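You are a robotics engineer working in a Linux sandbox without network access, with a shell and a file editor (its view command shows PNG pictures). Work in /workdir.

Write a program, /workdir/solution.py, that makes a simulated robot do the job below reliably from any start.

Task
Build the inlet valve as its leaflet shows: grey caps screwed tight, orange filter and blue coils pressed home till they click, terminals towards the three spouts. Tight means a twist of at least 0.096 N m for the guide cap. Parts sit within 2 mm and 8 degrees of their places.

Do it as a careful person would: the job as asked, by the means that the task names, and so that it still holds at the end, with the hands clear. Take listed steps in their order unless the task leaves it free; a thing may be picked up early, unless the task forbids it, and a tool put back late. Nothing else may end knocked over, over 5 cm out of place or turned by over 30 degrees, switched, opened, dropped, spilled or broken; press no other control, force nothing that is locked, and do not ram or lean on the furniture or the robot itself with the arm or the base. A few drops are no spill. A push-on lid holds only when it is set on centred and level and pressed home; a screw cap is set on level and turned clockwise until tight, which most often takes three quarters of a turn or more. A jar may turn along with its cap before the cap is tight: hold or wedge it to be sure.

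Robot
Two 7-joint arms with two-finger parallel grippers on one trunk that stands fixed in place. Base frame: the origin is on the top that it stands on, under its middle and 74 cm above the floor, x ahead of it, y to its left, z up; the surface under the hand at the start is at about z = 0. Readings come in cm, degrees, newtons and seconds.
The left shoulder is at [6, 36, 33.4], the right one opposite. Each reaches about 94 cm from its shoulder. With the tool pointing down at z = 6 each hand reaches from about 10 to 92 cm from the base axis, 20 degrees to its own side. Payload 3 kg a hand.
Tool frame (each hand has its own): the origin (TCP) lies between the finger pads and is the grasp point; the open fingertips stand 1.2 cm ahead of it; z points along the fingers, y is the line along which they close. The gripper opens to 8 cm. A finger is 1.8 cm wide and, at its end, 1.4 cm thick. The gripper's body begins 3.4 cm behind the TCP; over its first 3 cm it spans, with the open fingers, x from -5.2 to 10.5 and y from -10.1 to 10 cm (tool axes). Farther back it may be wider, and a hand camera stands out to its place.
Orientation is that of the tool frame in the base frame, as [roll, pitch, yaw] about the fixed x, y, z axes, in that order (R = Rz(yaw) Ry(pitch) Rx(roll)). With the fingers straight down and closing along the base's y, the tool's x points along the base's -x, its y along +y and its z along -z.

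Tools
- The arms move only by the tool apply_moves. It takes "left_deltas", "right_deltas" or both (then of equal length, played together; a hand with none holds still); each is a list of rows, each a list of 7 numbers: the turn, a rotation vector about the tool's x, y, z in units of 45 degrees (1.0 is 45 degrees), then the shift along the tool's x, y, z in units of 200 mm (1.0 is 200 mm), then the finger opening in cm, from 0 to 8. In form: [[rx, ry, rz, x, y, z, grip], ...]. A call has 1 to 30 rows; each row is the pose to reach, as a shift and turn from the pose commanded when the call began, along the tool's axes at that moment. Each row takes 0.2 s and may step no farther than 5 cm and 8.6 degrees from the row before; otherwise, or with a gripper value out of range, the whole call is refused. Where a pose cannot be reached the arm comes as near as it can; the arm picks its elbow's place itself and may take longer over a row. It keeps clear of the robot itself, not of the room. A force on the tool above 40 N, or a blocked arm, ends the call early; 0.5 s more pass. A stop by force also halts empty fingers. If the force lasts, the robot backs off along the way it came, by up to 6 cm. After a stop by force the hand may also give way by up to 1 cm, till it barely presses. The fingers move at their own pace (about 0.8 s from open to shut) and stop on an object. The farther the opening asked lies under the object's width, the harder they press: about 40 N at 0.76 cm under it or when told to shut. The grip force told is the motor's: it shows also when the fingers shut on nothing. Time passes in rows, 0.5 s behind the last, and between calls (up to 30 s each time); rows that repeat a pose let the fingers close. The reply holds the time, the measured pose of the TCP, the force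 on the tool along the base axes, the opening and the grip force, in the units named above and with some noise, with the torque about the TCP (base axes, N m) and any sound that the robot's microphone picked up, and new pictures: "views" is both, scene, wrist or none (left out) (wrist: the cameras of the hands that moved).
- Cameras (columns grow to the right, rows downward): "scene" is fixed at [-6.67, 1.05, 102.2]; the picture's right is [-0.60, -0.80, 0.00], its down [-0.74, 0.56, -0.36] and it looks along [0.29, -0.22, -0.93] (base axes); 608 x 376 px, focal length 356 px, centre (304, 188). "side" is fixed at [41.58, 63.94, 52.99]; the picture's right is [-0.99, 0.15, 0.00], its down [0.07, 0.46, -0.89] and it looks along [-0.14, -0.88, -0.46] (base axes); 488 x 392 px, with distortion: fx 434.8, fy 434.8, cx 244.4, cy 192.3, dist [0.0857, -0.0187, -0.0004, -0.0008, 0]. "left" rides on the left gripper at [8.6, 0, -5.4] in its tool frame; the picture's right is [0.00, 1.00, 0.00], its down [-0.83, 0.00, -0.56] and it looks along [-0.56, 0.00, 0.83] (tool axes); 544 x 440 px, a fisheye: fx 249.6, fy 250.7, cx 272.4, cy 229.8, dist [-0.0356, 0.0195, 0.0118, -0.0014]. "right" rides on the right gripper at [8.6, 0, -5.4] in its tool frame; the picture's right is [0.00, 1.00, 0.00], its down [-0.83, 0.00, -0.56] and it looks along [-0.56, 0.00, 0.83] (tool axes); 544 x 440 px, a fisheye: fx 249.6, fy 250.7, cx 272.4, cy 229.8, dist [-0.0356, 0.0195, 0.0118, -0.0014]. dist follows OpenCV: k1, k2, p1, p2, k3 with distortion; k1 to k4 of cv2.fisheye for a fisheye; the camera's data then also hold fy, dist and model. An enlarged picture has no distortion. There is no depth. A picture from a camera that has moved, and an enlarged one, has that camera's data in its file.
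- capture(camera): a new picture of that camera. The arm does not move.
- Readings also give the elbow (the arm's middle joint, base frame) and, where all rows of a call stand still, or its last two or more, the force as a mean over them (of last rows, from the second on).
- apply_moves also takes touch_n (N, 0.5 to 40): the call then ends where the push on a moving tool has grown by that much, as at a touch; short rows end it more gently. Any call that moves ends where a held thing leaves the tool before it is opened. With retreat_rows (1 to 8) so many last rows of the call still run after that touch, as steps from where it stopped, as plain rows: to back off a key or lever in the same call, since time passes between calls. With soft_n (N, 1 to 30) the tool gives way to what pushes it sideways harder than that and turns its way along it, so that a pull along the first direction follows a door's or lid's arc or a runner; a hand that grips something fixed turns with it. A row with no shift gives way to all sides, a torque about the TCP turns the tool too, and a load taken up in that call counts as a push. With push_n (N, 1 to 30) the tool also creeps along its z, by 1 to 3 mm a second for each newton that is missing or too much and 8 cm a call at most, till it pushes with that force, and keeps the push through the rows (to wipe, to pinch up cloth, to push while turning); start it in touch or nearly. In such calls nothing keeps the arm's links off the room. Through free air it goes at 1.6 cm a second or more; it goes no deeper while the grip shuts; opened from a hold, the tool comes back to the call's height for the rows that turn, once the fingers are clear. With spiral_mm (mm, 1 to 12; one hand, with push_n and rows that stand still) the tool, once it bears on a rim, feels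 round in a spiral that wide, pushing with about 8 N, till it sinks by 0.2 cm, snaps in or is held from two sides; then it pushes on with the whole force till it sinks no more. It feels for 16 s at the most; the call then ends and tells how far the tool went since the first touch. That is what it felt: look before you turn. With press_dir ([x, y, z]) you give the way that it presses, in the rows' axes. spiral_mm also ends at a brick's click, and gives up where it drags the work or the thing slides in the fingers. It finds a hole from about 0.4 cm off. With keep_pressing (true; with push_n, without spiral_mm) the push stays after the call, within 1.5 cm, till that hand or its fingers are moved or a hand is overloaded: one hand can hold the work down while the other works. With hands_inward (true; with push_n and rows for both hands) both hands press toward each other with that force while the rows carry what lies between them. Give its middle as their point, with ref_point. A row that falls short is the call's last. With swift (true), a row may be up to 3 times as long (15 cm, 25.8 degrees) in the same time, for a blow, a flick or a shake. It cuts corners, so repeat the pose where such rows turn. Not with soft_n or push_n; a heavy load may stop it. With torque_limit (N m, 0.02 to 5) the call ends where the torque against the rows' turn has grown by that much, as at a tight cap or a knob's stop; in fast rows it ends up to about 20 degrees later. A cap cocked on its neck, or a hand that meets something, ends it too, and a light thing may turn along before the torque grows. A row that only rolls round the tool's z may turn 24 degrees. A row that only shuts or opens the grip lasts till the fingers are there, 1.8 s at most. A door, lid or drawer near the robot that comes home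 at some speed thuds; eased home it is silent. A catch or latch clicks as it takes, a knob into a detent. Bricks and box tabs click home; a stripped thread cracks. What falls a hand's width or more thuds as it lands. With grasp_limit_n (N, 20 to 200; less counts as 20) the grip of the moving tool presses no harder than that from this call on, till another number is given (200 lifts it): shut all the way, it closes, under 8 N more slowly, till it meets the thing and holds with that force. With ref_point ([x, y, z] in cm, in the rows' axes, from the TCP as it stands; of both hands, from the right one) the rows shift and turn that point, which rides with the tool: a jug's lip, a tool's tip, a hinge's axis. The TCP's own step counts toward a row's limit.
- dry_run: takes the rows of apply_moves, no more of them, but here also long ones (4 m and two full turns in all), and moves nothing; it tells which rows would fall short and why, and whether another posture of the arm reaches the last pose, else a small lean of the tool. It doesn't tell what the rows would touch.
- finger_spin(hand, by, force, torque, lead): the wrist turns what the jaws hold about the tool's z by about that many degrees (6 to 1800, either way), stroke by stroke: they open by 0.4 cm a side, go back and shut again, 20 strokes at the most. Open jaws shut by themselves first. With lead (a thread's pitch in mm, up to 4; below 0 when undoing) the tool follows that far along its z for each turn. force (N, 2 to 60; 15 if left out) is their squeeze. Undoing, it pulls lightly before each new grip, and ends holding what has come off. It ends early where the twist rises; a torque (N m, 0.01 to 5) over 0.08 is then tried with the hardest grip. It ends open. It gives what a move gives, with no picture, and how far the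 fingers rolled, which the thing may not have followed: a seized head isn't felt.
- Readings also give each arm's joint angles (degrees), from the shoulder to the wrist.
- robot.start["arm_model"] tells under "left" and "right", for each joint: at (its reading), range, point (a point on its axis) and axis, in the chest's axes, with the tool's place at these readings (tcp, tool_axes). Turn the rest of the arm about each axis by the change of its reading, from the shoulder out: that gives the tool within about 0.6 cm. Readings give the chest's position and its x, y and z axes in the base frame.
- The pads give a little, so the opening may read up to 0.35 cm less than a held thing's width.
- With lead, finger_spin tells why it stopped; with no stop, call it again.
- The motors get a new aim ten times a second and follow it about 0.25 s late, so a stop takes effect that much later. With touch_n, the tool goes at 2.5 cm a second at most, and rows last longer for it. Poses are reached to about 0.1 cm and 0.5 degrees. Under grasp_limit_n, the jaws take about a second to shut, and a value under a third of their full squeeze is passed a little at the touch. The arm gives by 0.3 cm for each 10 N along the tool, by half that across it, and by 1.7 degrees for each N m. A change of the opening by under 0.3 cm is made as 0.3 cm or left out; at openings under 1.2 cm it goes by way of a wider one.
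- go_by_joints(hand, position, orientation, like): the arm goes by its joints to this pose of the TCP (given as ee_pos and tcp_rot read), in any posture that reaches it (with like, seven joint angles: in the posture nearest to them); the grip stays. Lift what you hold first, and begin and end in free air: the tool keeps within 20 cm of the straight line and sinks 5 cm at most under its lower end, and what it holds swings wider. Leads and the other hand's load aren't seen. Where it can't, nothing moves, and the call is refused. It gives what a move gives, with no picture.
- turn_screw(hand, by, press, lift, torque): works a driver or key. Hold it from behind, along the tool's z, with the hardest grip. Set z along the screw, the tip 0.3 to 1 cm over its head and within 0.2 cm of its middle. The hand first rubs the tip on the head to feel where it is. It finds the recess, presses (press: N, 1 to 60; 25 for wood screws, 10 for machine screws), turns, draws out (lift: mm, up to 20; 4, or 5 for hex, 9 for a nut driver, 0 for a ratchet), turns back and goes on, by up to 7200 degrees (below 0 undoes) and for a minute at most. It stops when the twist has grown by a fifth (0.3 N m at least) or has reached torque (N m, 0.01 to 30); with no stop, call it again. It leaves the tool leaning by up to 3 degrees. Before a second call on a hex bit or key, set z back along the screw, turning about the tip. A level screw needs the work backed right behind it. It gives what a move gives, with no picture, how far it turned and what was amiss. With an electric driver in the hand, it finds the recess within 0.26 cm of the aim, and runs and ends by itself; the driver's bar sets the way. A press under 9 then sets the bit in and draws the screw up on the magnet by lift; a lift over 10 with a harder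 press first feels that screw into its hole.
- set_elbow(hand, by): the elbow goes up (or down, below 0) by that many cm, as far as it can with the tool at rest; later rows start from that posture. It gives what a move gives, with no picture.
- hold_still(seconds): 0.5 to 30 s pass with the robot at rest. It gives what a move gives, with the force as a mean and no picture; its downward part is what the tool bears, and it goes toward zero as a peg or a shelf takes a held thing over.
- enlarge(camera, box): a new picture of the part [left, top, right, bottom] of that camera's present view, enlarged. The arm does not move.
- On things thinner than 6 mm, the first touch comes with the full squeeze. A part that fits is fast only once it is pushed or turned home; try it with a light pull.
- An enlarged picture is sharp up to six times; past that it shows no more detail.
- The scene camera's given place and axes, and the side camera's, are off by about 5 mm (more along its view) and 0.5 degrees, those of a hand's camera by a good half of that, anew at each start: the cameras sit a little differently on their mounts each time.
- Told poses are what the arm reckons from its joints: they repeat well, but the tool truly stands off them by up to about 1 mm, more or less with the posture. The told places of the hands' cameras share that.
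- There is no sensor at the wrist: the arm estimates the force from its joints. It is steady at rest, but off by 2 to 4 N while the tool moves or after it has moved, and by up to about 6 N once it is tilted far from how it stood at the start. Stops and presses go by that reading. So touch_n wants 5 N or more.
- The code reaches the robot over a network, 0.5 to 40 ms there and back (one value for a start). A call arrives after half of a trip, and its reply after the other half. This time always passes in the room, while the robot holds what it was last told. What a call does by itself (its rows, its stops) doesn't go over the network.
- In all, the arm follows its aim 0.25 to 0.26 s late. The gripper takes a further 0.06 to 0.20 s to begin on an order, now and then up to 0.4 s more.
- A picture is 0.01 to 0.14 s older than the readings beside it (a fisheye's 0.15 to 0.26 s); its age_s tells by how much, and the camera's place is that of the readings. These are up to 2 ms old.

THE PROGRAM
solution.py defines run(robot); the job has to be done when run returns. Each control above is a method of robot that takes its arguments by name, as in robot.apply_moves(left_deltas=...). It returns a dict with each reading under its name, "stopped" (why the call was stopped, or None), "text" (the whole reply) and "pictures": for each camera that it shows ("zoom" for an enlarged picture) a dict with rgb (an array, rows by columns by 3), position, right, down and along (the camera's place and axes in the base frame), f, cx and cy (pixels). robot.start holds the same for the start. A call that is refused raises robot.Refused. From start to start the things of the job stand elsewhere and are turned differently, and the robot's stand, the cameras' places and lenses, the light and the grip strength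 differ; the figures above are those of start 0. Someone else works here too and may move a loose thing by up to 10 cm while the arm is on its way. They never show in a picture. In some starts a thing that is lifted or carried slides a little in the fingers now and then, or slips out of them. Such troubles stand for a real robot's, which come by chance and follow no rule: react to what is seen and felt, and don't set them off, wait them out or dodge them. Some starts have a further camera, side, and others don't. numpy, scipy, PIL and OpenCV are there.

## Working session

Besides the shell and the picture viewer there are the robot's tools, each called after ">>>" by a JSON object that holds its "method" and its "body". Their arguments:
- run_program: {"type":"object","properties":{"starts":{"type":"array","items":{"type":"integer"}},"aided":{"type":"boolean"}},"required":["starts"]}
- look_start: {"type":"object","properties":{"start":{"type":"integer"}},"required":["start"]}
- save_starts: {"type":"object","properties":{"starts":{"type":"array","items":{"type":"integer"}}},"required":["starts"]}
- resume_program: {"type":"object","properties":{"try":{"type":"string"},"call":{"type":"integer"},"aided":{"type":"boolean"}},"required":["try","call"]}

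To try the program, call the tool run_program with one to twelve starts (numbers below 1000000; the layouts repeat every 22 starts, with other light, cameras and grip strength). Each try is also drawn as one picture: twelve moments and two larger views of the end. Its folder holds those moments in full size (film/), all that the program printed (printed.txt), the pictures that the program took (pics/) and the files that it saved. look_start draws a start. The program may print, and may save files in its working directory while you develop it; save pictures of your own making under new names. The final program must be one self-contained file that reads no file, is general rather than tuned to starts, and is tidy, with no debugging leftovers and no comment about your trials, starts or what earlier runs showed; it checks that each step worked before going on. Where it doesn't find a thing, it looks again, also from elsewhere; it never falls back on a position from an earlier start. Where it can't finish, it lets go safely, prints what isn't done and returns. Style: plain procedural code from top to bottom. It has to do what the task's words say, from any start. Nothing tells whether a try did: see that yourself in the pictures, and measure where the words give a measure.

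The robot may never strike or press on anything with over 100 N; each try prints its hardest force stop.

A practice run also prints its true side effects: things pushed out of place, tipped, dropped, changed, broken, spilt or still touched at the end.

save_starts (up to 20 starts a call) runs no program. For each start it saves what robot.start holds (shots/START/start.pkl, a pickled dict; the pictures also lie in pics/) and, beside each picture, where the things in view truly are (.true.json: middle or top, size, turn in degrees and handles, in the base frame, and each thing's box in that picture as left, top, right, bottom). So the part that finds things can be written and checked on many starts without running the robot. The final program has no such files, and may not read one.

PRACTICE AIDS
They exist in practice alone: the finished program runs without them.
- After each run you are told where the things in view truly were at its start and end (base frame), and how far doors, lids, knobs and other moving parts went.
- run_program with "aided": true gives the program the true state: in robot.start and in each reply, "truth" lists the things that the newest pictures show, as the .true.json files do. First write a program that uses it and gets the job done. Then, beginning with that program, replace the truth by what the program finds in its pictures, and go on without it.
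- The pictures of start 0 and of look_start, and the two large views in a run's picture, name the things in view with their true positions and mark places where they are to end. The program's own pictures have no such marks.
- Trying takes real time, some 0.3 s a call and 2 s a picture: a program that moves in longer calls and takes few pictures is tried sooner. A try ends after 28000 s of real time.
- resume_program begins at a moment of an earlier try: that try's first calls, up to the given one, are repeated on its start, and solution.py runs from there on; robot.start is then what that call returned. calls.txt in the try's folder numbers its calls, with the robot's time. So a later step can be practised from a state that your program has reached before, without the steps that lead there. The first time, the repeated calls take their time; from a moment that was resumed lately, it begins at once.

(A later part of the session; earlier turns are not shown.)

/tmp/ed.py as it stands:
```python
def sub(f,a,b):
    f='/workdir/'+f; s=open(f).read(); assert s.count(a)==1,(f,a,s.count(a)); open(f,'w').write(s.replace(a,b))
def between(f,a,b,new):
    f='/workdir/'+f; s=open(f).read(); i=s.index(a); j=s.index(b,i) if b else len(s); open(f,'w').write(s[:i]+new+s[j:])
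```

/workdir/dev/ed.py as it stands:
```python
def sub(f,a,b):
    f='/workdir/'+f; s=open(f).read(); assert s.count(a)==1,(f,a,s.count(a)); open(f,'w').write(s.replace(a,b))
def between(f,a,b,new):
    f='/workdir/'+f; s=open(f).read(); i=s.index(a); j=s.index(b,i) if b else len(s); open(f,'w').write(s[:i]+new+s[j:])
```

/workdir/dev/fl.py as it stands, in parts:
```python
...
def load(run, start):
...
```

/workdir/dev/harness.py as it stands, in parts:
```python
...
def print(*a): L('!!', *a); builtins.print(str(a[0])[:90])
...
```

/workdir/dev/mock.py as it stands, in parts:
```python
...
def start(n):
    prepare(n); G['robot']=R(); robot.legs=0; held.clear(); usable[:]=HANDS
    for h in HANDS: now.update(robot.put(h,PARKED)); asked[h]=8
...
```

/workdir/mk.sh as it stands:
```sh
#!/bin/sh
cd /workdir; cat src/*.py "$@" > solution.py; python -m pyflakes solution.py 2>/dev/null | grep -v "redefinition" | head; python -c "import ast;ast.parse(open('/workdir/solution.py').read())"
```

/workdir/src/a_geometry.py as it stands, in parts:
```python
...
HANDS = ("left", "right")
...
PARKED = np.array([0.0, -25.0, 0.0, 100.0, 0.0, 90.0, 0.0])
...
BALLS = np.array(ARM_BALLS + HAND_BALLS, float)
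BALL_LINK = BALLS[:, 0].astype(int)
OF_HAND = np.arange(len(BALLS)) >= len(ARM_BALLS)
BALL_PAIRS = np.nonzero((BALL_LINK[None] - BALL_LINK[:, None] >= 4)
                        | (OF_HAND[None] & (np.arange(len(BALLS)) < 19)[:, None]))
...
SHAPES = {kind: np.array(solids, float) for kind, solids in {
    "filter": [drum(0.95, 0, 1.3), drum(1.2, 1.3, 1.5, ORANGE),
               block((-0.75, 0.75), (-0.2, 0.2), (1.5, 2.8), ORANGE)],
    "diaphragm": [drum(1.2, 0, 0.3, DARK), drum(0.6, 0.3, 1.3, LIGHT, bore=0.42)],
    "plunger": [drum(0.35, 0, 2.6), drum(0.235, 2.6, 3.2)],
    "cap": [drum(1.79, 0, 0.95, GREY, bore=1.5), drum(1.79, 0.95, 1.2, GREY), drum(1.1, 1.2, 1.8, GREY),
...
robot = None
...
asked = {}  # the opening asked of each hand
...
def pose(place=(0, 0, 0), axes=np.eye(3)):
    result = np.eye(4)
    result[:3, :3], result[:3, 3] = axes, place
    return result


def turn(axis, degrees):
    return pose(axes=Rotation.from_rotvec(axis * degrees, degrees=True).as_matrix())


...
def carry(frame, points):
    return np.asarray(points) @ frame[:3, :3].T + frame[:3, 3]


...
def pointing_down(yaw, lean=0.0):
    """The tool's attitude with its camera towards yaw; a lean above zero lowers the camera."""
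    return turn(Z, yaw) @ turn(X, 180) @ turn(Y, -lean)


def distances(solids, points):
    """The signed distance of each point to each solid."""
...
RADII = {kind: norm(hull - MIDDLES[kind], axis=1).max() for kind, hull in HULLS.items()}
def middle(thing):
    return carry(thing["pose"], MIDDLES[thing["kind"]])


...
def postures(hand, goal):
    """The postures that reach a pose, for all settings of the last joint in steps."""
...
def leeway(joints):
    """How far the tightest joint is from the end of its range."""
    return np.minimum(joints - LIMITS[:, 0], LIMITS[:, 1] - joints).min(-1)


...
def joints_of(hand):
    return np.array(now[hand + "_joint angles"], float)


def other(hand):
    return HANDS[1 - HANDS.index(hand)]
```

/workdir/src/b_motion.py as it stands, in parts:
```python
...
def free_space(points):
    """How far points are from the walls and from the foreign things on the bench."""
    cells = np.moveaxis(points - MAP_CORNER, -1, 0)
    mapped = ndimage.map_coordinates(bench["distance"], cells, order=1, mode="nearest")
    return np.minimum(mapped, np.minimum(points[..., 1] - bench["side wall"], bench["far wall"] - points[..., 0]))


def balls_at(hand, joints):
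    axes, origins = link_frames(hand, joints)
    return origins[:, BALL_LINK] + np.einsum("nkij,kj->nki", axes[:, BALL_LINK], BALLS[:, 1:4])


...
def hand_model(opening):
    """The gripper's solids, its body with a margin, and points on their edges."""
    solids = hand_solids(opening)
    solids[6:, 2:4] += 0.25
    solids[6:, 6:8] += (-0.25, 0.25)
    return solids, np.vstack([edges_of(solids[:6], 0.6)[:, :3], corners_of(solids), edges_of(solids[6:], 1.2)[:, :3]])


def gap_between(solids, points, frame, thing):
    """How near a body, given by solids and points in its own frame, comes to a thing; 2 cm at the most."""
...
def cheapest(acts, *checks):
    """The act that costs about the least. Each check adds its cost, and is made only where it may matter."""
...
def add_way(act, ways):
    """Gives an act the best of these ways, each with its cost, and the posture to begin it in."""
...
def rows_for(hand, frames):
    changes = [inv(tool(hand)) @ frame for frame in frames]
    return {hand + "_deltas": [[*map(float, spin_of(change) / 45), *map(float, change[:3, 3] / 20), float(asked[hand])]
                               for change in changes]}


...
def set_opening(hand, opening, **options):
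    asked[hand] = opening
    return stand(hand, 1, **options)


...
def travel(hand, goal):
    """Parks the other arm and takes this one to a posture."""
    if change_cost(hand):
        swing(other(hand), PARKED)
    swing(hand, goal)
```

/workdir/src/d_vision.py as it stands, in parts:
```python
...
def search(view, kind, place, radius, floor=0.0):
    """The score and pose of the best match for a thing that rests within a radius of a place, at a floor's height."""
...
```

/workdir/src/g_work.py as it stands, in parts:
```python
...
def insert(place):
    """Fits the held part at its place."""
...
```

View /workdir/shots/3/pics/000_scene.png

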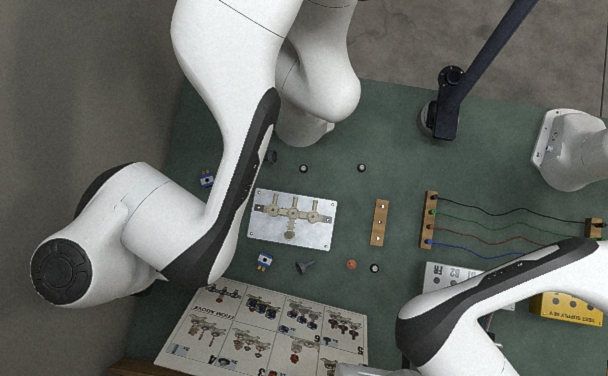

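```bash
cd /workdir && cat > dev/hard.py <<'EOF'
import sys; sys.path.insert(0,'/workdir/dev')
import mock
from mock import *
def cats(hand,q):
    c=balls_at(hand,q); r=BALLS[:,4]; f,s=BALL_PAIRS
    own=(norm(c[:,f]-c[:,s],axis=-1)-r[f]-r[s]).min(1)
    par=((cdist(c.reshape(-1,3),balls_at(other(hand),PARKED)[0])-r).min(-1).reshape(c.shape[:2])-r).min(1)
    m=(BALL_LINK>=2)&~OF_HAND; fs=(free_space(c)-r)[:,m].min(1); st=(distances(SHAPES['stand'],c).min(-1)-r)[:,m].min(1)
    return np.c_[own,par-.8,fs-1,st-2.7,leeway(q)/3]
def hard(n,x,y,z=1.8):
    start(n); print('#',n,x,y,f'r={np.hypot(x-6,y+36):.1f} az={np.degrees(np.arctan2(y+36,x-6)):.0f}')
    others=[t for t in things if norm(middle(t)[:2]-(x,y))>1.5]
    az=np.degrees(np.arctan2(y+36,x-6))
    for hand in HANDS:
        res=[]
        for dy in range(0,360,10):
            for lean in range(-55,30,5):
                g=pose((x,y,z))@pointing_down(az+dy,lean)
                pts=carry(g,hand_model(3.0)[1])
                if pts[:,2].min()<.1: continue
                hs=(distances(SHAPES['stand'],pts)).min()
                if hs<1: continue
                q=postures(hand,g)
                if not len(q): continue
                c=cats(hand,q); k=c.min(1).argmax()
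                hg=min([2]+[gap_between(*hand_model(3.0),g,t) for t in others if norm(middle(t)-g[:3,3])<RADII[t['kind']]+15])
                res.append((min(c[k].min(),hs-3,hg*3,free_space(pts).min()),dy,lean,round(hs-3,1),round(hg,1),round(free_space(pts).min(),1),c[k],q[k].round()))
        res.sort(key=lambda r:-r[0])
        print(' ',hand,'ok:',sum(r[0]>0.3 for r in res),'yaws',sorted({r[1] for r in res if r[0]>0.3}))
        for r in res[:2]: print('    ',round(r[0],1),*r[1:])
if __name__=='__main__':
  for a in [(9,17.8,-35.1),(13,8.5,-24.2),(17,17.9,-33.9),(5,18,-38.8),(0,12.3,-25.2),(16,18.5,-37.8),(13,17.4,-41.6),(10,11.7,-47.7),(3,18.7,-32.9),(3,17.5,-42.9),(7,17.1,-45.3),(2,12.4,-49.4),(14,16.5,-25.8),(14,19.2,-55.1)][int(sys.argv[1])::2]: hard(*a)
EOF
export OMP_NUM_THREADS=1 OPENBLAS_NUM_THREADS=1; (python dev/hard.py 0 > /tmp/hA.txt 2>&1 & python dev/hard.py 1 > /tmp/hB.txt 2>&1; wait); echo "score dyaw lean hand-stand hand-things hand-map [own partner map stand lee/3] q"; cat /tmp/hA.txt /tmp/hB.txt | sed -E 's/ +/ /g'
```

```text
score dyaw lean hand-stand hand-things hand-map [own partner map stand lee/3] q
# 9 17.8 -35.1 r=11.8 az=4
 left ok: 0 yaws []
 -1.0 350 25 -1.0 0.1 12.8 [16.3 4.1 13.7 3.5 11.7] [ 88. 64. -19. 67. 45. 68. -132.]
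 -1.3 0 25 -0.9 -0.4 13.0 [17.4 4.1 14.6 3.5 11.4] [ 53. 65. 32. 75. -6. 52. -102.]
 right ok: 0 yaws []
 -1.0 350 25 -1.0 0.1 12.8 [ 4.9 45.9 4.3 3.5 3.6] [-25. 35. 32. 156. 145. -22. 48.]
 -1.3 0 25 -0.9 -0.4 13.0 [ 4.9 45.9 6.8 3.5 3.6] [ 25. 34. -28. 156. -146. -22. -42.]
# 17 17.9 -33.9 r=12.1 az=10
 left ok: 0 yaws []
 -0.6 0 25 -0.6 0.8 9.4 [18. 4.3 11.4 3.8 12.3] [ 50. 62. 33. 82. -6. 46. -97.]
 -0.8 350 25 -0.8 -0.1 9.2 [17.2 4.3 10.4 3.7 12.9] [ 59. 60. 22. 77. 6. 53. -112.]
 right ok: 0 yaws []
 -0.6 0 25 -0.6 0.8 9.4 [ 5.1 46.1 4.5 3.8 3.7] [ 28. 34. -25. 155. -150. -22. -37.]
 -0.8 350 25 -0.8 -0.1 9.2 [ 5.1 45.5 3. 3.7 3.3] [ 17. 33. -18. 155. -154. -21. -27.]
# 0 12.3 -25.2 r=12.5 az=60
 left ok: 0 yaws []
 -0.2 0 25 -0.2 0.6 15.7 [20.5 4.7 14.8 4.2 7. ] [-142. -54. -143. 116. -61. 8. -2.]
 -0.4 350 25 -0.4 -0.1 16.5 [21. 4.7 18.7 4.1 12.7] [ 51. 46. 30. 120. 2. 5. -62.]
 right ok: 0 yaws []
 -0.2 0 25 -0.2 0.6 15.7 [ 5.5 29.1 18.2 4.2 3.6] [ 43. 33. 23. 154. 153. -22. 33.]
 -0.4 350 25 -0.4 -0.1 16.5 [ 5.5 31.6 16.4 4.1 3.7] [ 35. 34. 26. 154. 153. -22. 38.]
# 13 17.4 -41.6 r=12.7 az=-26
 left ok: 0 yaws []
 -1.4 30 20 -1.4 -0.3 6.6 [15.4 3.5 8. 2.8 6.5] [ 85. 79. -19. 38. 41. 71. -112.]
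 -1.5 40 20 -1.5 -0.3 6.8 [16.1 2.9 8.9 1.8 8.2] [ 88. 74. -22. 49. 46. 65. -107.]
 right ok: 0 yaws []
 -0.2 10 25 -0.2 0.2 5.6 [ 5.7 46.2 0.4 4.3 1. ] [-29. 32. 12. 153. 161. -22. 18.]
 -0.5 0 20 -0.5 1.0 5.6 [ 0.3 45.5 -0.1 3.3 1.5] [ 15. 39. -53. 166. -110. -28. -82.]
# 3 18.7 -32.9 r=13.1 az=14
 left ok: 0 yaws []
 -0.7 0 15 -0.7 -0.1 19.4 [18.7 4. 18.5 2.6 14. ] [ 54. 57. 27. 87. -12. 41. -87.]
 -0.9 10 15 -0.9 -0.1 20.1 [19.7 4. 18. 2.6 5.6] [-131. -59. -147. 89. -21. 38. -72.]
 right ok: 0 yaws []
 -0.7 0 15 -0.7 -0.1 19.4 [ 4.8 45.2 13.2 2.6 3. ] [ 6. 25. 16. 160. 155. -12. 33.]
 -0.9 10 15 -0.9 -0.1 20.1 [ 4.8 45.2 15.3 2.6 3.7] [ 8. 25. 23. 163. 139. -12. 48.]
# 7 17.1 -45.3 r=14.5 az=-40
 left ok: 0 yaws []
 right ok: 4 yaws [0, 340, 350]
 1.1 340 25 1.1 0.7 15.5 [ 7.3 50.6 8.8 5.9 2.9] [-74. 36. 31. 151. 153. -24. 43.]
 0.7 0 15 0.7 0.4 16.9 [ 6. 48.1 15.1 4. 4.5] [-51. 26. 20. 158. 150. -14. 38.]
# 14 16.5 -25.8 r=14.6 az=44
 left ok: 16 yaws [0, 10, 20, 30, 130, 140, 150, 160, 170, 200, 350]
 1.2 0 20 1.4 0.4 17.1 [21.2 6. 18. 5.3 16.5] [ 43. 49. 33. 114. -20. 16. -52.]
 1.2 350 20 1.2 0.4 18.3 [20.9 6. 18.5 5.2 6.8] [-140. -51. -144. 112. -21. 22. -62.]
 right ok: 16 yaws [0, 10, 20, 30, 130, 140, 150, 160, 170, 200, 350]
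 1.2 0 20 1.4 0.4 17.1 [ 6.8 34.5 17.9 5.3 4.3] [ 61. 31. -24. 154. -150. -20. -37.]
 1.2 350 20 1.2 0.4 18.3 [ 6.8 36.6 16.2 5.2 4.4] [ 20. 31. 28. 155. 150. -20. 43.]
# 13 8.5 -24.2 r=12.1 az=78
 left ok: 0 yaws []
 -0.8 350 25 -0.8 0.6 7.4 [19.1 4.3 11.8 3.7 12.1] [ 48. 49. 29. 116. -76. 3. 28.]
 -1.2 0 20 -1.2 1.7 7.1 [19.1 3.7 10.6 2.7 5.2] [-132. -48. -148. 116. -75. 12. 38.]
 right ok: 0 yaws []
 -0.8 350 25 -0.8 0.6 7.4 [ 5.1 25.5 11.8 3.7 3.7] [ 87. 33. -21. 155. -150. -22. -32.]
 -1.2 0 20 -1.2 1.7 7.1 [ 4.5 25.9 10.6 2.7 3. ] [ 89. 29. -19. 158. -155. -16. -32.]
# 5 18 -38.8 r=12.3 az=-13
 left ok: 0 yaws []
 -0.9 0 20 -0.9 -0.2 17.6 [15.2 3.3 17.9 3. 5.3] [ -90. -78. 148. 44. 51. 78. -132.]
 -1.1 350 20 -1.1 0.2 18.0 [14.6 3.9 16.4 2.9 5.4] [ 79. 83. -8. 28. 25. 82. -132.]
 right ok: 0 yaws []
 -0.9 0 20 -0.9 -0.2 17.6 [ 4.7 46.2 10.1 3. 5.1] [-29. 30. 26. 159. 146. -17. 43.]
 -1.1 350 20 -1.1 0.2 18.0 [ 4.7 45.2 9.9 2.9 5. ] [ -6. 29. -21. 159. -147. -17. -37.]
# 16 18.5 -37.8 r=12.6 az=-8
 left ok: 0 yaws []
 -0.8 350 20 -0.8 -0.1 17.1 [15.5 3.6 15.8 3.2 7.9] [ 90. 75. -29. 47. 47. 77. -137.]
 -1.0 230 -50 -1.0 -0.0 13.4 [18.3 3.6 4.2 5.7 13.2] [64. 59. 14. 82. 65. 38. 58.]
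 right ok: 0 yaws []
 -0.8 350 20 -0.8 -0.1 17.1 [ 5. 45.2 19.8 3.2 4.9] [ 2. 29. -25. 159. -142. -18. -42.]
 -1.0 230 -50 -1.0 -0.0 13.4 [ 4.4 50.5 7.4 5.7 3.5] [-73. 55. 60. 164. -74. 88. 33.]
# 10 11.7 -47.7 r=13.0 az=-64
 left ok: 0 yaws []
 right ok: 1 yaws [0]
 0.3 0 25 0.3 2 9.7 [ 6. 47.7 8.5 4.7 3.4] [ -48. 34. -22. 153. -154. -23. -32.]
 0.1 10 25 0.1 1.1 10.5 [ 6. 47. 9.3 4.7 3.4] [ -39. 34. -26. 153. -154. -23. -37.]
# 3 17.5 -42.9 r=13.4 az=-31
 left ok: 0 yaws []
 -0.3 230 -50 -0.3 0.2 16.2 [15.8 4.3 12.5 6.3 4.2] [64. 86. 24. 34. 28. 68. 73.]
 -0.7 230 -45 -0.7 0.7 16.1 [15.1 3.9 14.6 5.6 5.2] [ 79. 83. -18. 35. 68. 74. 68.]
 right ok: 3 yaws [0, 10, 350]
 0.7 0 25 0.7 1.7 13.9 [ 6.3 45.4 4.3 5.1 3.2] [ -14. 34. -23. 152. -153. -23. -32.]
 0.5 10 25 0.5 0.5 14.1 [ 6.3 45.2 5.3 5.1 3.2] [ -6. 34. -26. 153. -154. -23. -37.]
# 2 12.4 -49.4 r=14.8 az=-64
 left ok: 0 yaws []
 right ok: 0 yaws []
 -0.5 20 5 -0.4 2 -0.1 [ 3.3 45.3 -0.5 2. 0.3] [ -8. 18. -23. 173. 120. 9. 73.]
 -0.7 20 10 0.0 2 -0.7 [ 5.9 46.7 -0. 3.1 0.1] [-36. 16. 3. 174. 103. 1. 88.]
# 14 19.2 -55.1 r=23.2 az=-55
 left ok: 0 yaws []
 right ok: 2 yaws [140, 150]
 0.6 150 25 1.6 1.0 0.6 [ 2. 39.9 3.9 3.5 2.1] [ 46. 45. -49. 166. 158. 19. -67.]
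 0.6 140 25 2.4 1.8 0.6 [ 3.1 40.1 3.9 3.2 3.3] [ 45. 45. -47. 164. 153. 14. -52.]
```

```bash
cd /workdir && cat > dev/x2.py <<'EOF'


def finish():
    out = []
    for hand in HANDS:
        asked[hand] = 3.0
        act = cheapest([dict(cost=0, hand=hand, way=[pose((24, -28, 12)) @ pointing_down(25, 20), pose((22, -30, 9)) @ pointing_down(25, 20)])], lambda a: add_way(a, [(0, a['way'])]))
        set_opening(hand, 3.0)
        travel(hand, act['posture'])
        for az in (-30, 0, 30, 60, 80):
            ray = turn(Z, az)[:3, 0]
            for dy, lean, z in ((0, 0, 1.8), (0, 10, 1.8), (0, 20, 1.8), (0, 30, 1.8), (0, 20, 6), (30, 20, 1.8), (-30, 20, 1.8), (90, 0, 1.8), (90, 0, 12), (-130, -50, 1.8), (-180, -50, 1.8), (0, 0, 12), (0, 50, 1.8), (0, 50, 6)):
                r0 = 24 if abs(dy) == 90 else 18
                A = pointing_down(az + dy, lean)
                frames = [pose((6, -36, 12) + 24 * ray) @ pointing_down(az + dy / 2, lean / 2), pose((6, -36, 12) + 24 * ray) @ A] + [pose((6, -36, z) + (r0 - 0.35 * k) * ray) @ A for k in range(28)]
                try: t = robot.dry_run(**rows_for(hand, frames))
                except robot.Refused as e: t = dict(text='REFUSED ' + str(e))
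                out.append(dict(hand=hand, az=az, dy=dy, lean=lean, z=z, r0=r0, frames=frames, q=joints_of(hand), reply={k: v for k, v in t.items() if k != 'pictures'}))
        pickle.dump(out, open('dry.pkl', 'wb'))
EOF
./mk.sh dev/harness.py dev/x2.py
```

```text
(no output)
```

>>> {"method": "run_program", "body": {"starts": [0], "aided": true}}

```text
start 0: the program ran to its end; ended at 147 s after 139 calls; force stops 0; side effects: none; picture: runs/029_start0/film.png
truly, at the start (base frame, cm): valve diaphragm middle [20.8, 10.5, 0.7], turned 129.0 degrees; valve plunger middle [20.3, 4.0, 1.9], turned 90.0 degrees; valve diaphragm middle [14.2, -17.5, 0.7], turned -150.0 degrees; valve plunger middle [24.5, 4.0, 1.9], turned 90.0 degrees; valve diaphragm middle [21.3, -3.0, 0.7], turned -49.0 degrees; valve plunger middle [28.7, 4.0, 1.9], turned 90.0 degrees; guide cap middle [36.0, -17.1, 1.3], turned 77.0 degrees; valve coil middle [38.2, -33.8, 1.4], turned -114.0 degrees; guide cap middle [29.8, -36.8, 1.3], turned -108.0 degrees; valve coil middle [12.3, -25.2, 1.4], turned -136.0 degrees; guide cap middle [36.9, -27.1, 1.3], turned 175.0 degrees; valve coil middle [27.6, -47.3, 1.4], turned -175.0 degrees; inlet filter middle [31.6, 13.0, 1.4], turned -97.0 degrees; valve leaflet middle [56.2, -19.1, 13.3], turned -85.0 degrees; blue plug middle [27.4, 16.8, 3.1], turned 90.0 degrees; brown plug middle [23.6, 16.8, 3.1], turned 90.0 degrees
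truly, at the end (base frame, cm): valve diaphragm middle [20.8, 10.5, 0.7], turned 129.0 degrees; valve plunger middle [20.3, 4.0, 1.9], turned 90.0 degrees; valve diaphragm middle [14.2, -17.5, 0.7], turned -150.0 degrees; valve plunger middle [24.5, 4.0, 1.9], turned 90.0 degrees; valve diaphragm middle [21.3, -3.0, 0.7], turned -49.0 degrees; valve plunger middle [28.7, 4.0, 1.9], turned 90.0 degrees; guide cap middle [36.0, -17.1, 1.3], turned 77.0 degrees; valve coil middle [38.2, -33.8, 1.4], turned -114.0 degrees; guide cap middle [29.8, -36.8, 1.3], turned -108.0 degrees; valve coil middle [12.3, -25.2, 1.4], turned -136.0 degrees; guide cap middle [36.9, -27.1, 1.3], turned 175.0 degrees; valve coil middle [27.6, -47.3, 1.4], turned -175.0 degrees; inlet filter middle [31.6, 13.0, 1.4], turned -97.0 degrees; valve leaflet middle [56.2, -19.1, 13.3], turned -85.0 degrees
resume(r) if RESUME else _run(r)
                                   ~~~~^^^
  File "solution.py", line 1735, in run
    finish()
    ~~~~~~^^
  File "solution.py", line 1846, in finish
    travel(hand, act['posture'])
                 ~~~^^^^^^^^^^^
TypeError: 'NoneType' object is not subscriptable
```

```bash
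cd /workdir && cat > /tmp/t.py <<'EOF'
import sys; sys.path.insert(0,'/workdir/dev')
from mock import *
start(0)
for hand in HANDS:
  for x,y,z in ((24,-28,12),(26,-27,14),(26,-27,12),(23,-28,14),(22,-28,10)):
    for lean in (0,10,20):
        act = cheapest([dict(cost=0, hand=hand, way=[pose((x,y,z)) @ pointing_down(25, lean)])], lambda a: add_way(a, [(0, a['way'])]))
        print(hand,x,y,z,lean,act and (round(act['cost'],1),act['posture'].round()))
EOF
python /tmp/t.py; tail -8 runs/029_start0/log.txt | cut -c1-200
```

```text
left 24 -28 12 0 (np.float64(3.2), array([ 51.,  39.,  27., 100., -23.,  47., -67.]))
left 24 -28 12 10 (np.float64(1.2), array([ 34.,  46.,  44., 101., -28.,  46., -67.]))
left 24 -28 12 20 (np.float64(0.7), array([ 26.,  51.,  52., 101., -26.,  44., -72.]))
left 26 -27 14 0 (np.float64(1.1), array([ 36.,  42.,  42., 100., -35.,  52., -62.]))
left 26 -27 14 10 (np.float64(0.6), array([ 28.,  46.,  49., 101., -31.,  49., -67.]))
left 26 -27 14 20 (np.float64(0.6), array([ 21.,  51.,  56., 102., -28.,  47., -72.]))
left 26 -27 12 0 (np.float64(1.1), array([ 45.,  39.,  30., 101., -26.,  47., -67.]))
left 26 -27 12 10 (np.float64(0.6), array([ 35.,  43.,  40., 102., -23.,  45., -72.]))
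left 26 -27 12 20 (np.float64(0.6), array([ 26.,  48.,  48., 102., -20.,  44., -77.]))
left 23 -28 14 0 None
left 23 -28 14 10 (np.float64(2.2), array([ 34.,  43.,  45., 102., -26.,  47., -67.]))
left 23 -28 14 20 (np.float64(1.0), array([ 26.,  48.,  52., 103., -23.,  45., -72.]))
left 22 -28 10 0 None
left 22 -28 10 10 (np.float64(3.3), array([ 38.,  45.,  40., 102., -26.,  42., -67.]))
left 22 -28 10 20 (np.float64(1.7), array([ 29.,  51.,  48., 103., -24.,  40., -72.]))
right 24 -28 12 0 None
right 24 -28 12 10 None
right 24 -28 12 20 None
right 26 -27 14 0 (np.float64(7.4), array([ 123.,   17., -110.,  160., -147.,  -30.,  -42.]))
right 26 -27 14 10 None
right 26 -27 14 20 None
right 26 -27 12 0 (np.float64(6.1), array([ 110.,   20., -100.,  162., -135.,  -29.,  -57.]))
right 26 -27 12 10 None
right 26 -27 12 20 None
right 23 -28 14 0 (np.float64(8.3), array([ 79., -13., -45., 164., 159., -27.,  28.]))
right 23 -28 14 10 None
right 23 -28 14 20 None
right 22 -28 10 0 None
right 22 -28 10 10 (np.float64(4.7), array([-100.,  -12.,  119.,  159., -158.,  -27.,  -27.]))
right 22 -28 10 20 None
    finish()
    ~~~~~~^^
  File "solution.py", line 1846, in finish
    travel(hand, act['posture'])
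                 ~~~^^^^^^^^^^^
TypeError: 'NoneType' object is not subscriptable

END 147s real 293 cpu 63 rss 212 {'command': 1, 'draw_map': 3, 'route': 0, 'search': 49, 'fit': 6, 'take_stock': 60}
```

```bash
cd /workdir && python - <<'EOF'
exec(open('/workdir/dev/ed.py').read())
s=open('dev/x2.py').read()
s=s.replace("way=[pose((24, -28, 12)) @ pointing_down(25, 20), pose((22, -30, 9)) @ pointing_down(25, 20)]","way=[pose((26, -27, 12)) @ pointing_down(25, 0)]")
s=s.replace("frames = [pose((6, -36, 12) + 24 * ray) @ pointing_down(az + dy / 2, lean / 2), pose((6, -36, 12) + 24 * ray) @ A]","frames = [pose((6, -36, 9) + 21 * ray) @ pointing_down(az + dy / 2, 0), pose((6, -36, 5) + 21 * ray) @ A]")
open('dev/x2.py','w').write(s)
EOF
./mk.sh dev/harness.py dev/x2.py; grep STEP runs/027_start0/log.txt | head -2
```

```text
STEP #62
STEP #75
```

>>> {"method": "run_program", "body": {"starts": [0]}}

```text
start 0: the program ran to its end; ended at 162 s after 214 calls; force stops 0; side effects: none; picture: runs/030_start0/film.png
truly, at the start (base frame, cm): valve diaphragm middle [20.8, 10.5, 0.7], turned 129.0 degrees; valve plunger middle [20.3, 4.0, 1.9], turned 90.0 degrees; valve diaphragm middle [14.2, -17.5, 0.7], turned -150.0 degrees; valve plunger middle [24.5, 4.0, 1.9], turned 90.0 degrees; valve diaphragm middle [21.3, -3.0, 0.7], turned -49.0 degrees; valve plunger middle [28.7, 4.0, 1.9], turned 90.0 degrees; guide cap middle [36.0, -17.1, 1.3], turned 77.0 degrees; valve coil middle [38.2, -33.8, 1.4], turned -114.0 degrees; guide cap middle [29.8, -36.8, 1.3], turned -108.0 degrees; valve coil middle [12.3, -25.2, 1.4], turned -136.0 degrees; guide cap middle [36.9, -27.1, 1.3], turned 175.0 degrees; valve coil middle [27.6, -47.3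, 1.4], turned -175.0 degrees; inlet filter middle [31.6, 13.0, 1.4], turned -97.0 degrees; valve leaflet middle [56.2, -19.1, 13.3], turned -85.0 degrees; blue plug middle [27.4, 16.8, 3.1], turned 90.0 degrees; brown plug middle [23.6, 16.8, 3.1], turned 90.0 degrees
truly, at the end (base frame, cm): valve diaphragm middle [20.8, 10.5, 0.7], turned 129.0 degrees; valve plunger middle [20.3, 4.0, 1.9], turned 90.0 degrees; valve diaphragm middle [14.2, -17.5, 0.7], turned -150.0 degrees; valve plunger middle [24.5, 4.0, 1.9], turned 90.0 degrees; valve diaphragm middle [21.3, -3.0, 0.7], turned -49.0 degrees; valve plunger middle [28.7, 4.0, 1.9], turned 90.0 degrees; guide cap middle [36.0, -17.1, 1.3], turned 77.0 degrees; valve coil middle [38.2, -33.8, 1.4], turned -114.0 degrees; guide cap middle [29.8, -36.8, 1.3], turned -108.0 degrees; valve coil middle [12.3, -25.2, 1.4], turned -136.0 degrees; guide cap middle [36.9, -27.1, 1.3], turned 175.0 degrees; valve coil middle [27.6, -47.3, 1.4], turned -175.0 degrees; inlet filter middle [31.6, 13.0, 1.4], turned -97.0 degrees; valve leaflet middle [56.2, -19.1, 13.3], turned -85.0 degrees; blue plug middle [27.4, 16.8, 3.1], turned 90.0 degrees; brown plug middle [23.6, 16.8, 3.1], turned 90.0 degrees
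Not fitted: filter, diaphragm, diaphragm, diaphragm, plunger, plunger, plunger, cap, cap,
```

```bash
cd /workdir && python - <<'EOF'
import pickle
o=pickle.load(open('runs/030_start0/dry.pkl','rb'))
print(len(o), o[0]['reply'].keys())
for k in (14,16,21,84,86): print(o[k]['hand'],o[k]['az'],o[k]['dy'],o[k]['lean'],o[k]['reply']['text'][:900],'\n')
EOF
```

```text
140 dict_keys(['stopped', 'text', 'left hand would fall short'])
left 0 0 0 left hand would fall short: row 12, 13, 14, 15, 16, 17, 18, 19, 20, 21, 22, 23, 24, 25, 26, 27, 28, 29, 30 (row 12: the arm would meet the robot's body; short by 0.6 cm and 0.0 degrees; no clear posture reaches the last pose from here) 

left 0 0 20 left hand would fall short: row 17, 18, 19, 20, 21, 22, 23, 24, 25, 26, 27, 28, 29, 30 (row 17: the arm would meet the robot's body; short by 0.5 cm and 0.0 degrees; no clear posture reaches the last pose from here) 

left 0 90 0 left hand would fall short: row 14, 15, 16, 17, 18, 19, 20, 21, 22, 23, 24, 25, 26, 27, 28, 29, 30 (row 14: the arm would meet the robot's body; short by 0.4 cm and 0.0 degrees; no clear posture reaches the last pose from here) 

right 0 0 0 right hand would fall short: row 12, 13, 14, 15, 16, 17, 18, 19, 20, 21, 22, 23, 24, 25, 26, 27, 28, 29, 30 (row 12: the arm would meet the robot's body; short by 0.6 cm and 0.0 degrees; no clear posture reaches the last pose from here) 

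right 0 0 20 right hand would fall short: row 17, 18, 19, 20, 21, 22, 23, 24, 25, 26, 27, 28, 29, 30 (row 17: the arm would meet the robot's body; short by 0.5 cm and 0.0 degrees; no clear posture reaches the last pose from here) 
```

```bash
cd /workdir && cat > dev/dry.py <<'EOF'
import sys,re; sys.path.insert(0,'/workdir/dev')
from mock import *
o=pickle.load(open(sys.argv[1] if len(sys.argv)>1 else 'runs/030_start0/dry.pkl','rb'))
D=[]
for e in o:
    t=e['reply']['text']; m=re.search(r'short: row ([\d, ]+) \(row (\d+): ([^;]*); short by ([\d.]+) cm and ([\d.]+)',t)
    if not m: print(e['hand'],e['az'],e['dy'],e['lean'],e['z'],t[:80]); continue
    rows=[int(x) for x in m[1].split(',')]; first=rows[0]
    later=[r for r in rows if r>2 and all(k in rows for k in range(r,31))][0]
    r=e['r0']-.35*(later-3)+(float(m[4]) if later==first else .5)
    ray=turn(Z,e['az'])[:3,0]; g=pose((6,-36,e['z'])+r*ray)@pointing_down(e['az']+e['dy'],e['lean'])
    pts=carry(g,hand_model(3.0)[1]); d=distances(SHAPES['stand'],pts); i,j=np.unravel_index(d.argmin(),d.shape)
    p=pts[i]
    if __name__=='__main__': print(e['hand'][0],e['az'],e['dy'],e['lean'],e['z'],f'r={r:.1f}','' if first==later else f'(first {first})',m[3][14:], f'gap {d.min():.1f} solid {j} pt {hand_model(3.0)[1][i]} r,z={np.hypot(p[0]-6,p[1]+36):.1f},{p[2]:.1f}')
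    D.append((e,r,g,first==later and 'body' in m[3] and later>3))
EOF
python dev/dry.py | sed -E 's/ +/ /g' | cut -c1-130 | awk 'NR<=70 || /body/' | head -110
```

```text
l -30 0 0 1.8 r=18.5 (first 1) meet the other arm gap 6.0 solid 1 pt [-5.5 0. -4.3] r,z=13.1,6.1
l -30 0 10 1.8 r=18.5 (first 1) meet the other arm gap 7.2 solid 1 pt [-5.5 0. -4.3] r,z=13.9,7.0
l -30 0 20 1.8 r=18.5 (first 1) meet the other arm gap 8.3 solid 2 pt [-5.5 0. -4.3] r,z=14.9,7.8
l -30 0 30 1.8 r=18.5 (first 1) meet the other arm gap 9.4 solid 2 pt [-5.5 0. -4.3] r,z=16.0,8.3
l -30 0 20 6 r=18.5 (first 1) meet the other arm gap 8.3 solid 2 pt [-5.5 0. -4.3] r,z=14.9,12.0
l -30 30 20 1.8 r=18.5 (first 1) meet the other arm gap 7.2 solid 1 pt [-2.9 -8.9 -3.1] r,z=14.4,5.7
l -30 -30 20 1.8 r=18.5 (first 1) meet the other arm gap 7.2 solid 1 pt [-2.9 8.9 -3.1] r,z=14.4,5.7
l -30 90 0 1.8 r=24.5 (first 1) meet the other arm gap 6.7 solid 1 pt [ -0.5 -10.4 -3.1] r,z=14.1,4.9
l -30 90 0 12 r=24.5 (first 1) meet the other arm gap 7.5 solid 2 pt [ -0.5 -10.4 -3.1] r,z=14.1,15.1
l -30 -130 -50 1.8 r=18.5 (first 1) meet the other arm gap 6.2 solid 1 pt [ 2.5 10.1 -3.1] r,z=13.3,5.8
l -30 -180 -50 1.8 r=18.5 (first 1) meet the other arm gap 7.6 solid 2 pt [10.8 0. -3.5] r,z=14.2,12.4
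l -30 0 0 12 r=18.5 (first 1) meet the other arm gap 6.9 solid 2 pt [-5.5 0. -4.3] r,z=13.1,16.4
l -30 0 50 1.8 r=18.5 (first 1) meet the other arm gap 9.7 solid 1 pt [-0.9 -1.5 1.2] r,z=17.1,1.7
l -30 0 50 6 r=18.5 (first 1) meet the other arm gap 9.9 solid 1 pt [-0.9 -1.5 1.2] r,z=17.1,5.9
l 0 0 0 1.8 r=15.4 meet the robot's body gap 3.4 solid 1 pt [-5.5 0. -4.3] r,z=10.0,6.1
l 0 0 10 1.8 r=14.6 meet the robot's body gap 3.3 solid 2 pt [-5.5 0. -4.3] r,z=9.9,7.0
l 0 0 20 1.8 r=13.6 meet the robot's body gap 3.4 solid 2 pt [-5.5 0. -4.3] r,z=10.0,7.8
l 0 0 30 1.8 r=12.5 meet the robot's body gap 3.3 solid 2 pt [-5.5 0. -4.3] r,z=9.9,8.3
l 0 0 20 6 r=13.6 meet the robot's body gap 3.4 solid 2 pt [-5.5 0. -4.3] r,z=10.0,12.0
l 0 30 20 1.8 r=13.8 meet the robot's body gap 2.7 solid 2 pt [-5.5 -2.8 -4.3] r,z=9.3,7.8
l 0 -30 20 1.8 r=13.9 meet the robot's body gap 2.8 solid 2 pt [-5.5 2.8 -4.3] r,z=9.4,7.8
l 0 90 0 1.8 r=20.5 meet the robot's body gap 2.9 solid 1 pt [ -0.5 -10.4 -3.1] r,z=10.1,4.9
l 0 90 0 12 r=17.0 meet the other arm gap 1.2 solid 2 pt [ -0.5 -10.4 -3.1] r,z=6.6,15.1
l 0 -130 -50 1.8 r=18.5 (first 2) its end (1 is at the shoulder) gap 6.2 solid 1 pt [ 2.5 10.1 -3.1] r,z=13.3,5.8
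l 0 -180 -50 1.8 r=18.5 (first 2) meet the other arm gap 7.6 solid 2 pt [10.8 0. -3.5] r,z=14.2,12.4
l 0 0 0 12 r=16.6 meet the other arm gap 5.2 solid 2 pt [-5.5 0. -4.3] r,z=11.2,16.4
l 0 0 50 1.8 r=10.1 (first 2) etched gap 1.3 solid 1 pt [-0.9 -1.5 1.2] r,z=8.7,1.7
l 0 0 50 6 r=11.9 (first 2) etched gap 3.6 solid 1 pt [-0.9 -1.5 1.2] r,z=10.5,5.9
l 30 0 0 1.8 r=15.7 meet the robot's body gap 3.6 solid 1 pt [-5.5 0. -4.3] r,z=10.3,6.1
l 30 0 10 1.8 r=14.9 meet the robot's body gap 3.7 solid 2 pt [-5.5 0. -4.3] r,z=10.3,7.0
l 30 0 20 1.8 r=13.8 meet the robot's body gap 3.6 solid 2 pt [-5.5 0. -4.3] r,z=10.2,7.8
l 30 0 30 1.8 r=12.8 meet the robot's body gap 3.7 solid 2 pt [-5.5 0. -4.3] r,z=10.3,8.3
l 30 0 20 6 r=13.8 meet the robot's body gap 3.6 solid 2 pt [-5.5 0. -4.3] r,z=10.2,12.0
l 30 30 20 1.8 r=14.2 meet the robot's body gap 3.1 solid 2 pt [-5.5 -2.8 -4.3] r,z=9.7,7.8
l 30 -30 20 1.8 r=14.2 meet the robot's body gap 3.1 solid 2 pt [-5.5 2.8 -4.3] r,z=9.7,7.8
l 30 90 0 1.8 r=20.9 meet the robot's body gap 3.2 solid 1 pt [ -0.5 -10.4 -3.1] r,z=10.5,4.9
l 30 90 0 12 r=17.3 meet the other arm gap 1.2 solid 2 pt [ -0.5 -10.4 -3.1] r,z=6.9,15.1
l 30 -130 -50 1.8 r=13.5 meet the robot's body gap 2.7 solid 1 pt [ 2.5 10.1 -3.1] r,z=9.5,5.8
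l 30 -180 -50 1.8 r=18.5 (first 2) its end (1 is at the shoulder) gap 7.6 solid 2 pt [10.8 0. -3.5] r,z=14.2,12.4
l 30 0 0 12 r=13.1 meet the other arm gap 2.6 solid 2 pt [-5.5 0. -4.3] r,z=7.6,16.4
l 30 0 50 1.8 r=10.5 meet the robot's body gap 1.7 solid 1 pt [-0.9 -1.5 1.2] r,z=9.1,1.7
l 30 0 50 6 r=12.0 meet the robot's body gap 3.7 solid 1 pt [-0.9 1.5 1.2] r,z=10.6,5.9
l 60 0 0 1.8 r=15.7 meet the robot's body gap 3.6 solid 1 pt [-5.5 0. -4.3] r,z=10.2,6.1
l 60 0 10 1.8 r=14.9 meet the robot's body gap 3.7 solid 2 pt [-5.5 0. -4.3] r,z=10.3,7.0
l 60 0 20 1.8 r=13.8 meet the robot's body gap 3.6 solid 2 pt [-5.5 0. -4.3] r,z=10.2,7.8
l 60 0 30 1.8 r=12.8 meet the robot's body gap 3.7 solid 2 pt [-5.5 0. -4.3] r,z=10.3,8.3
l 60 0 20 6 r=13.8 meet the robot's body gap 3.6 solid 2 pt [-5.5 0. -4.3] r,z=10.2,12.0
l 60 30 20 1.8 r=14.2 meet the robot's body gap 2.9 solid 3 pt [-2.8 -9.8 -3.1] r,z=11.1,5.7
l 60 -30 20 1.8 r=14.2 meet the robot's body gap 3.1 solid 2 pt [-5.5 2.8 -4.3] r,z=9.7,7.8
l 60 90 0 1.8 r=20.9 meet the robot's body gap 3.2 solid 1 pt [ -0.5 -10.4 -3.1] r,z=10.5,4.9
l 60 90 0 12 r=17.3 meet the other arm gap 1.2 solid 2 pt [ -0.5 -10.4 -3.1] r,z=6.9,15.1
l 60 -130 -50 1.8 r=13.2 meet the robot's body gap 0.7 solid 3 pt [-0.5 10.4 -3.1] r,z=11.2,3.5
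l 60 -180 -50 1.8 r=12.9 meet the robot's body gap 2.0 solid 2 pt [10.8 0. -3.5] r,z=8.6,12.4
l 60 0 0 12 r=17.2 meet the other arm gap 5.7 solid 2 pt [-5.5 0. -4.3] r,z=11.8,16.4
l 60 0 50 1.8 r=10.5 meet the robot's body gap 1.7 solid 1 pt [-0.9 -1.5 1.2] r,z=9.1,1.7
l 60 0 50 6 r=12.0 meet the robot's body gap 3.7 solid 1 pt [-0.9 -1.5 1.2] r,z=10.6,5.9
l 80 0 0 1.8 r=15.6 meet the robot's body gap 3.3 solid 3 pt [-5.5 -2.8 -4.3] r,z=10.5,6.1
l 80 0 10 1.8 r=14.8 meet the robot's body gap 3.5 solid 2 pt [-5.5 0. -4.3] r,z=10.1,7.0
l 80 0 20 1.8 r=13.8 meet the robot's body gap 3.2 solid 3 pt [-0.9 -3. 1.2] r,z=12.9,1.0
l 80 0 30 1.8 r=12.7 meet the robot's body gap 2.1 solid 3 pt [-0.9 -3. 1.2] r,z=11.7,1.2
l 80 0 20 6 r=13.8 meet the robot's body gap 3.6 solid 2 pt [-5.5 0. -4.3] r,z=10.2,12.0
l 80 30 20 1.8 r=14.2 meet the robot's body gap 1.7 solid 4 pt [-2.8 -9.8 -3.1] r,z=11.1,5.7
l 80 -30 20 1.8 r=14.1 meet the robot's body gap 3.0 solid 2 pt [-5.5 2.8 -4.3] r,z=9.6,7.8
l 80 90 0 1.8 r=20.8 meet the robot's body gap 2.2 solid 0 pt [ 2.8 9.8 -3.1] r,z=30.8,5.0
l 80 90 0 12 r=19.2 meet the other arm gap 2.5 solid 2 pt [ -0.5 -10.4 -3.1] r,z=8.8,15.1
l 80 -130 -50 1.8 r=18.5 (first 2) meet the robot's body gap 2.2 solid 0 pt [ -2.9 -6.5 -10.6] r,z=30.0,6.4
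l 80 -180 -50 1.8 r=18.5 (first 1) meet the robot's body gap 1.9 solid 0 pt [ -2.8 9.8 -10.6] r,z=30.0,6.5
l 80 0 0 12 r=20.4 meet the other arm gap 4.6 solid 0 pt [10.8 -1.8 -3.5] r,z=31.3,15.5
l 80 0 50 1.8 r=10.4 meet the robot's body gap -0.2 solid 3 pt [-0.9 -3. 1.2] r,z=9.3,1.7
l 80 0 50 6 r=12.0 meet the robot's body gap 2.8 solid 3 pt [ 0.6 -3. 1.2] r,z=11.8,4.8
r -30 0 0 1.8 r=18.5 (first 1) meet the robot's body gap 6.0 solid 1 pt [-5.5 0. -4.3] r,z=13.1,6.1
r -30 0 10 1.8 r=14.3 (first 1) meet the robot's body gap 3.1 solid 2 pt [-5.5 0. -4.3] r,z=9.7,7.0
r -30 0 20 1.8 r=13.2 (first 1) meet the robot's body gap 3.0 solid 2 pt [-5.5 0. -4.3] r,z=9.6,7.8
r -30 0 30 1.8 r=12.2 (first 1) meet the robot's body gap 3.1 solid 2 pt [-5.5 0. -4.3] r,z=9.7,8.3
r -30 0 20 6 r=13.2 (first 1) meet the robot's body gap 3.0 solid 2 pt [-5.5 0. -4.3] r,z=9.6,12.0
r -30 30 20 1.8 r=13.6 (first 1) meet the robot's body gap 2.5 solid 2 pt [-5.5 -2.8 -4.3] r,z=9.1,7.8
r -30 -30 20 1.8 r=13.6 (first 1) meet the robot's body gap 2.5 solid 2 pt [-5.5 2.8 -4.3] r,z=9.1,7.8
r -30 90 0 1.8 r=19.9 (first 1) meet the robot's body gap 2.3 solid 1 pt [ -0.5 -10.4 -3.1] r,z=9.5,4.9
r -30 90 0 12 r=20.3 (first 1) meet the robot's body gap 3.5 solid 2 pt [ -0.5 -10.4 -3.1] r,z=9.9,15.1
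r -30 -130 -50 1.8 r=18.5 (first 1) meet the robot's body gap 6.2 solid 1 pt [ 2.5 10.1 -3.1] r,z=13.3,5.8
r -30 -180 -50 1.8 r=18.5 (first 1) meet the robot's body gap 7.6 solid 2 pt [10.8 0. -3.5] r,z=14.2,12.4
r -30 0 0 12 r=18.5 (first 1) meet the robot's body gap 6.9 solid 2 pt [-5.5 0. -4.3] r,z=13.1,16.4
r -30 0 50 1.8 r=18.5 (first 1) meet the robot's body gap 9.7 solid 1 pt [-0.9 -1.5 1.2] r,z=17.1,1.7
r -30 0 50 6 r=18.5 (first 1) meet the robot's body gap 9.9 solid 1 pt [-0.9 -1.5 1.2] r,z=17.1,5.9
r 0 0 0 1.8 r=15.4 meet the robot's body gap 3.4 solid 1 pt [-5.5 0. -4.3] r,z=10.0,6.1
r 0 0 10 1.8 r=14.7 meet the robot's body gap 3.4 solid 2 pt [-5.5 0. -4.3] r,z=10.0,7.0
r 0 0 20 1.8 r=13.6 meet the robot's body gap 3.4 solid 2 pt [-5.5 0. -4.3] r,z=10.0,7.8
r 0 0 20 6 r=13.6 meet the robot's body gap 3.4 solid 2 pt [-5.5 0. -4.3] r,z=10.0,12.0
r 0 30 20 1.8 r=13.9 meet the robot's body gap 2.8 solid 2 pt [-5.5 -2.8 -4.3] r,z=9.4,7.8
r 0 -30 20 1.8 r=13.9 meet the robot's body gap 2.8 solid 2 pt [-5.5 2.8 -4.3] r,z=9.4,7.8
r 0 90 0 1.8 r=20.3 meet the robot's body gap 2.6 solid 1 pt [ -0.5 -10.4 -3.1] r,z=9.9,4.9
r 0 90 0 12 r=19.8 meet the robot's body gap 3.0 solid 2 pt [ -0.5 -10.4 -3.1] r,z=9.4,15.1
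r 0 0 0 12 r=20.9 meet the robot's body gap 9.2 solid 2 pt [-5.5 0. -4.3] r,z=15.4,16.4
r 30 0 0 1.8 r=15.7 meet the robot's body gap 3.6 solid 1 pt [-5.5 0. -4.3] r,z=10.3,6.1
r 30 0 10 1.8 r=14.9 meet the robot's body gap 3.7 solid 2 pt [-5.5 0. -4.3] r,z=10.3,7.0
r 30 0 20 1.8 r=13.8 meet the robot's body gap 3.6 solid 2 pt [-5.5 0. -4.3] r,z=10.2,7.8
r 30 0 20 6 r=13.8 meet the robot's body gap 3.6 solid 2 pt [-5.5 0. -4.3] r,z=10.2,12.0
r 30 30 20 1.8 r=14.2 meet the robot's body gap 3.1 solid 2 pt [-5.5 -2.8 -4.3] r,z=9.7,7.8
r 30 -30 20 1.8 r=14.2 meet the robot's body gap 3.1 solid 2 pt [-5.5 2.8 -4.3] r,z=9.7,7.8
r 30 90 0 1.8 r=20.5 meet the robot's body gap 2.9 solid 1 pt [ -0.5 -10.4 -3.1] r,z=10.1,4.9
r 30 90 0 12 r=19.8 meet the robot's body gap 2.9 solid 2 pt [ -0.5 -10.4 -3.1] r,z=9.3,15.1
r 30 0 0 12 r=20.9 meet the robot's body gap 9.2 solid 2 pt [-5.5 0. -4.3] r,z=15.5,16.4
r 60 0 0 1.8 r=15.7 meet the robot's body gap 3.6 solid 1 pt [-5.5 0. -4.3] r,z=10.2,6.1
r 60 0 10 1.8 r=14.9 meet the robot's body gap 3.7 solid 2 pt [-5.5 0. -4.3] r,z=10.3,7.0
r 60 0 20 1.8 r=13.8 meet the robot's body gap 3.6 solid 2 pt [-5.5 0. -4.3] r,z=10.2,7.8
r 60 0 20 6 r=13.8 meet the robot's body gap 3.6 solid 2 pt [-5.5 0. -4.3] r,z=10.2,12.0
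r 60 30 20 1.8 r=14.2 meet the robot's body gap 2.9 solid 3 pt [-2.8 -9.8 -3.1] r,z=11.1,5.7
r 60 -30 20 1.8 r=14.2 meet the robot's body gap 3.1 solid 2 pt [-5.5 2.8 -4.3] r,z=9.7,7.8
r 60 90 0 1.8 r=20.5 meet the robot's body gap 2.9 solid 1 pt [ -0.5 -10.4 -3.1] r,z=10.1,4.9
r 60 90 0 12 r=20.1 meet the robot's body gap 3.3 solid 2 pt [ -0.5 -10.4 -3.1] r,z=9.7,15.1
```

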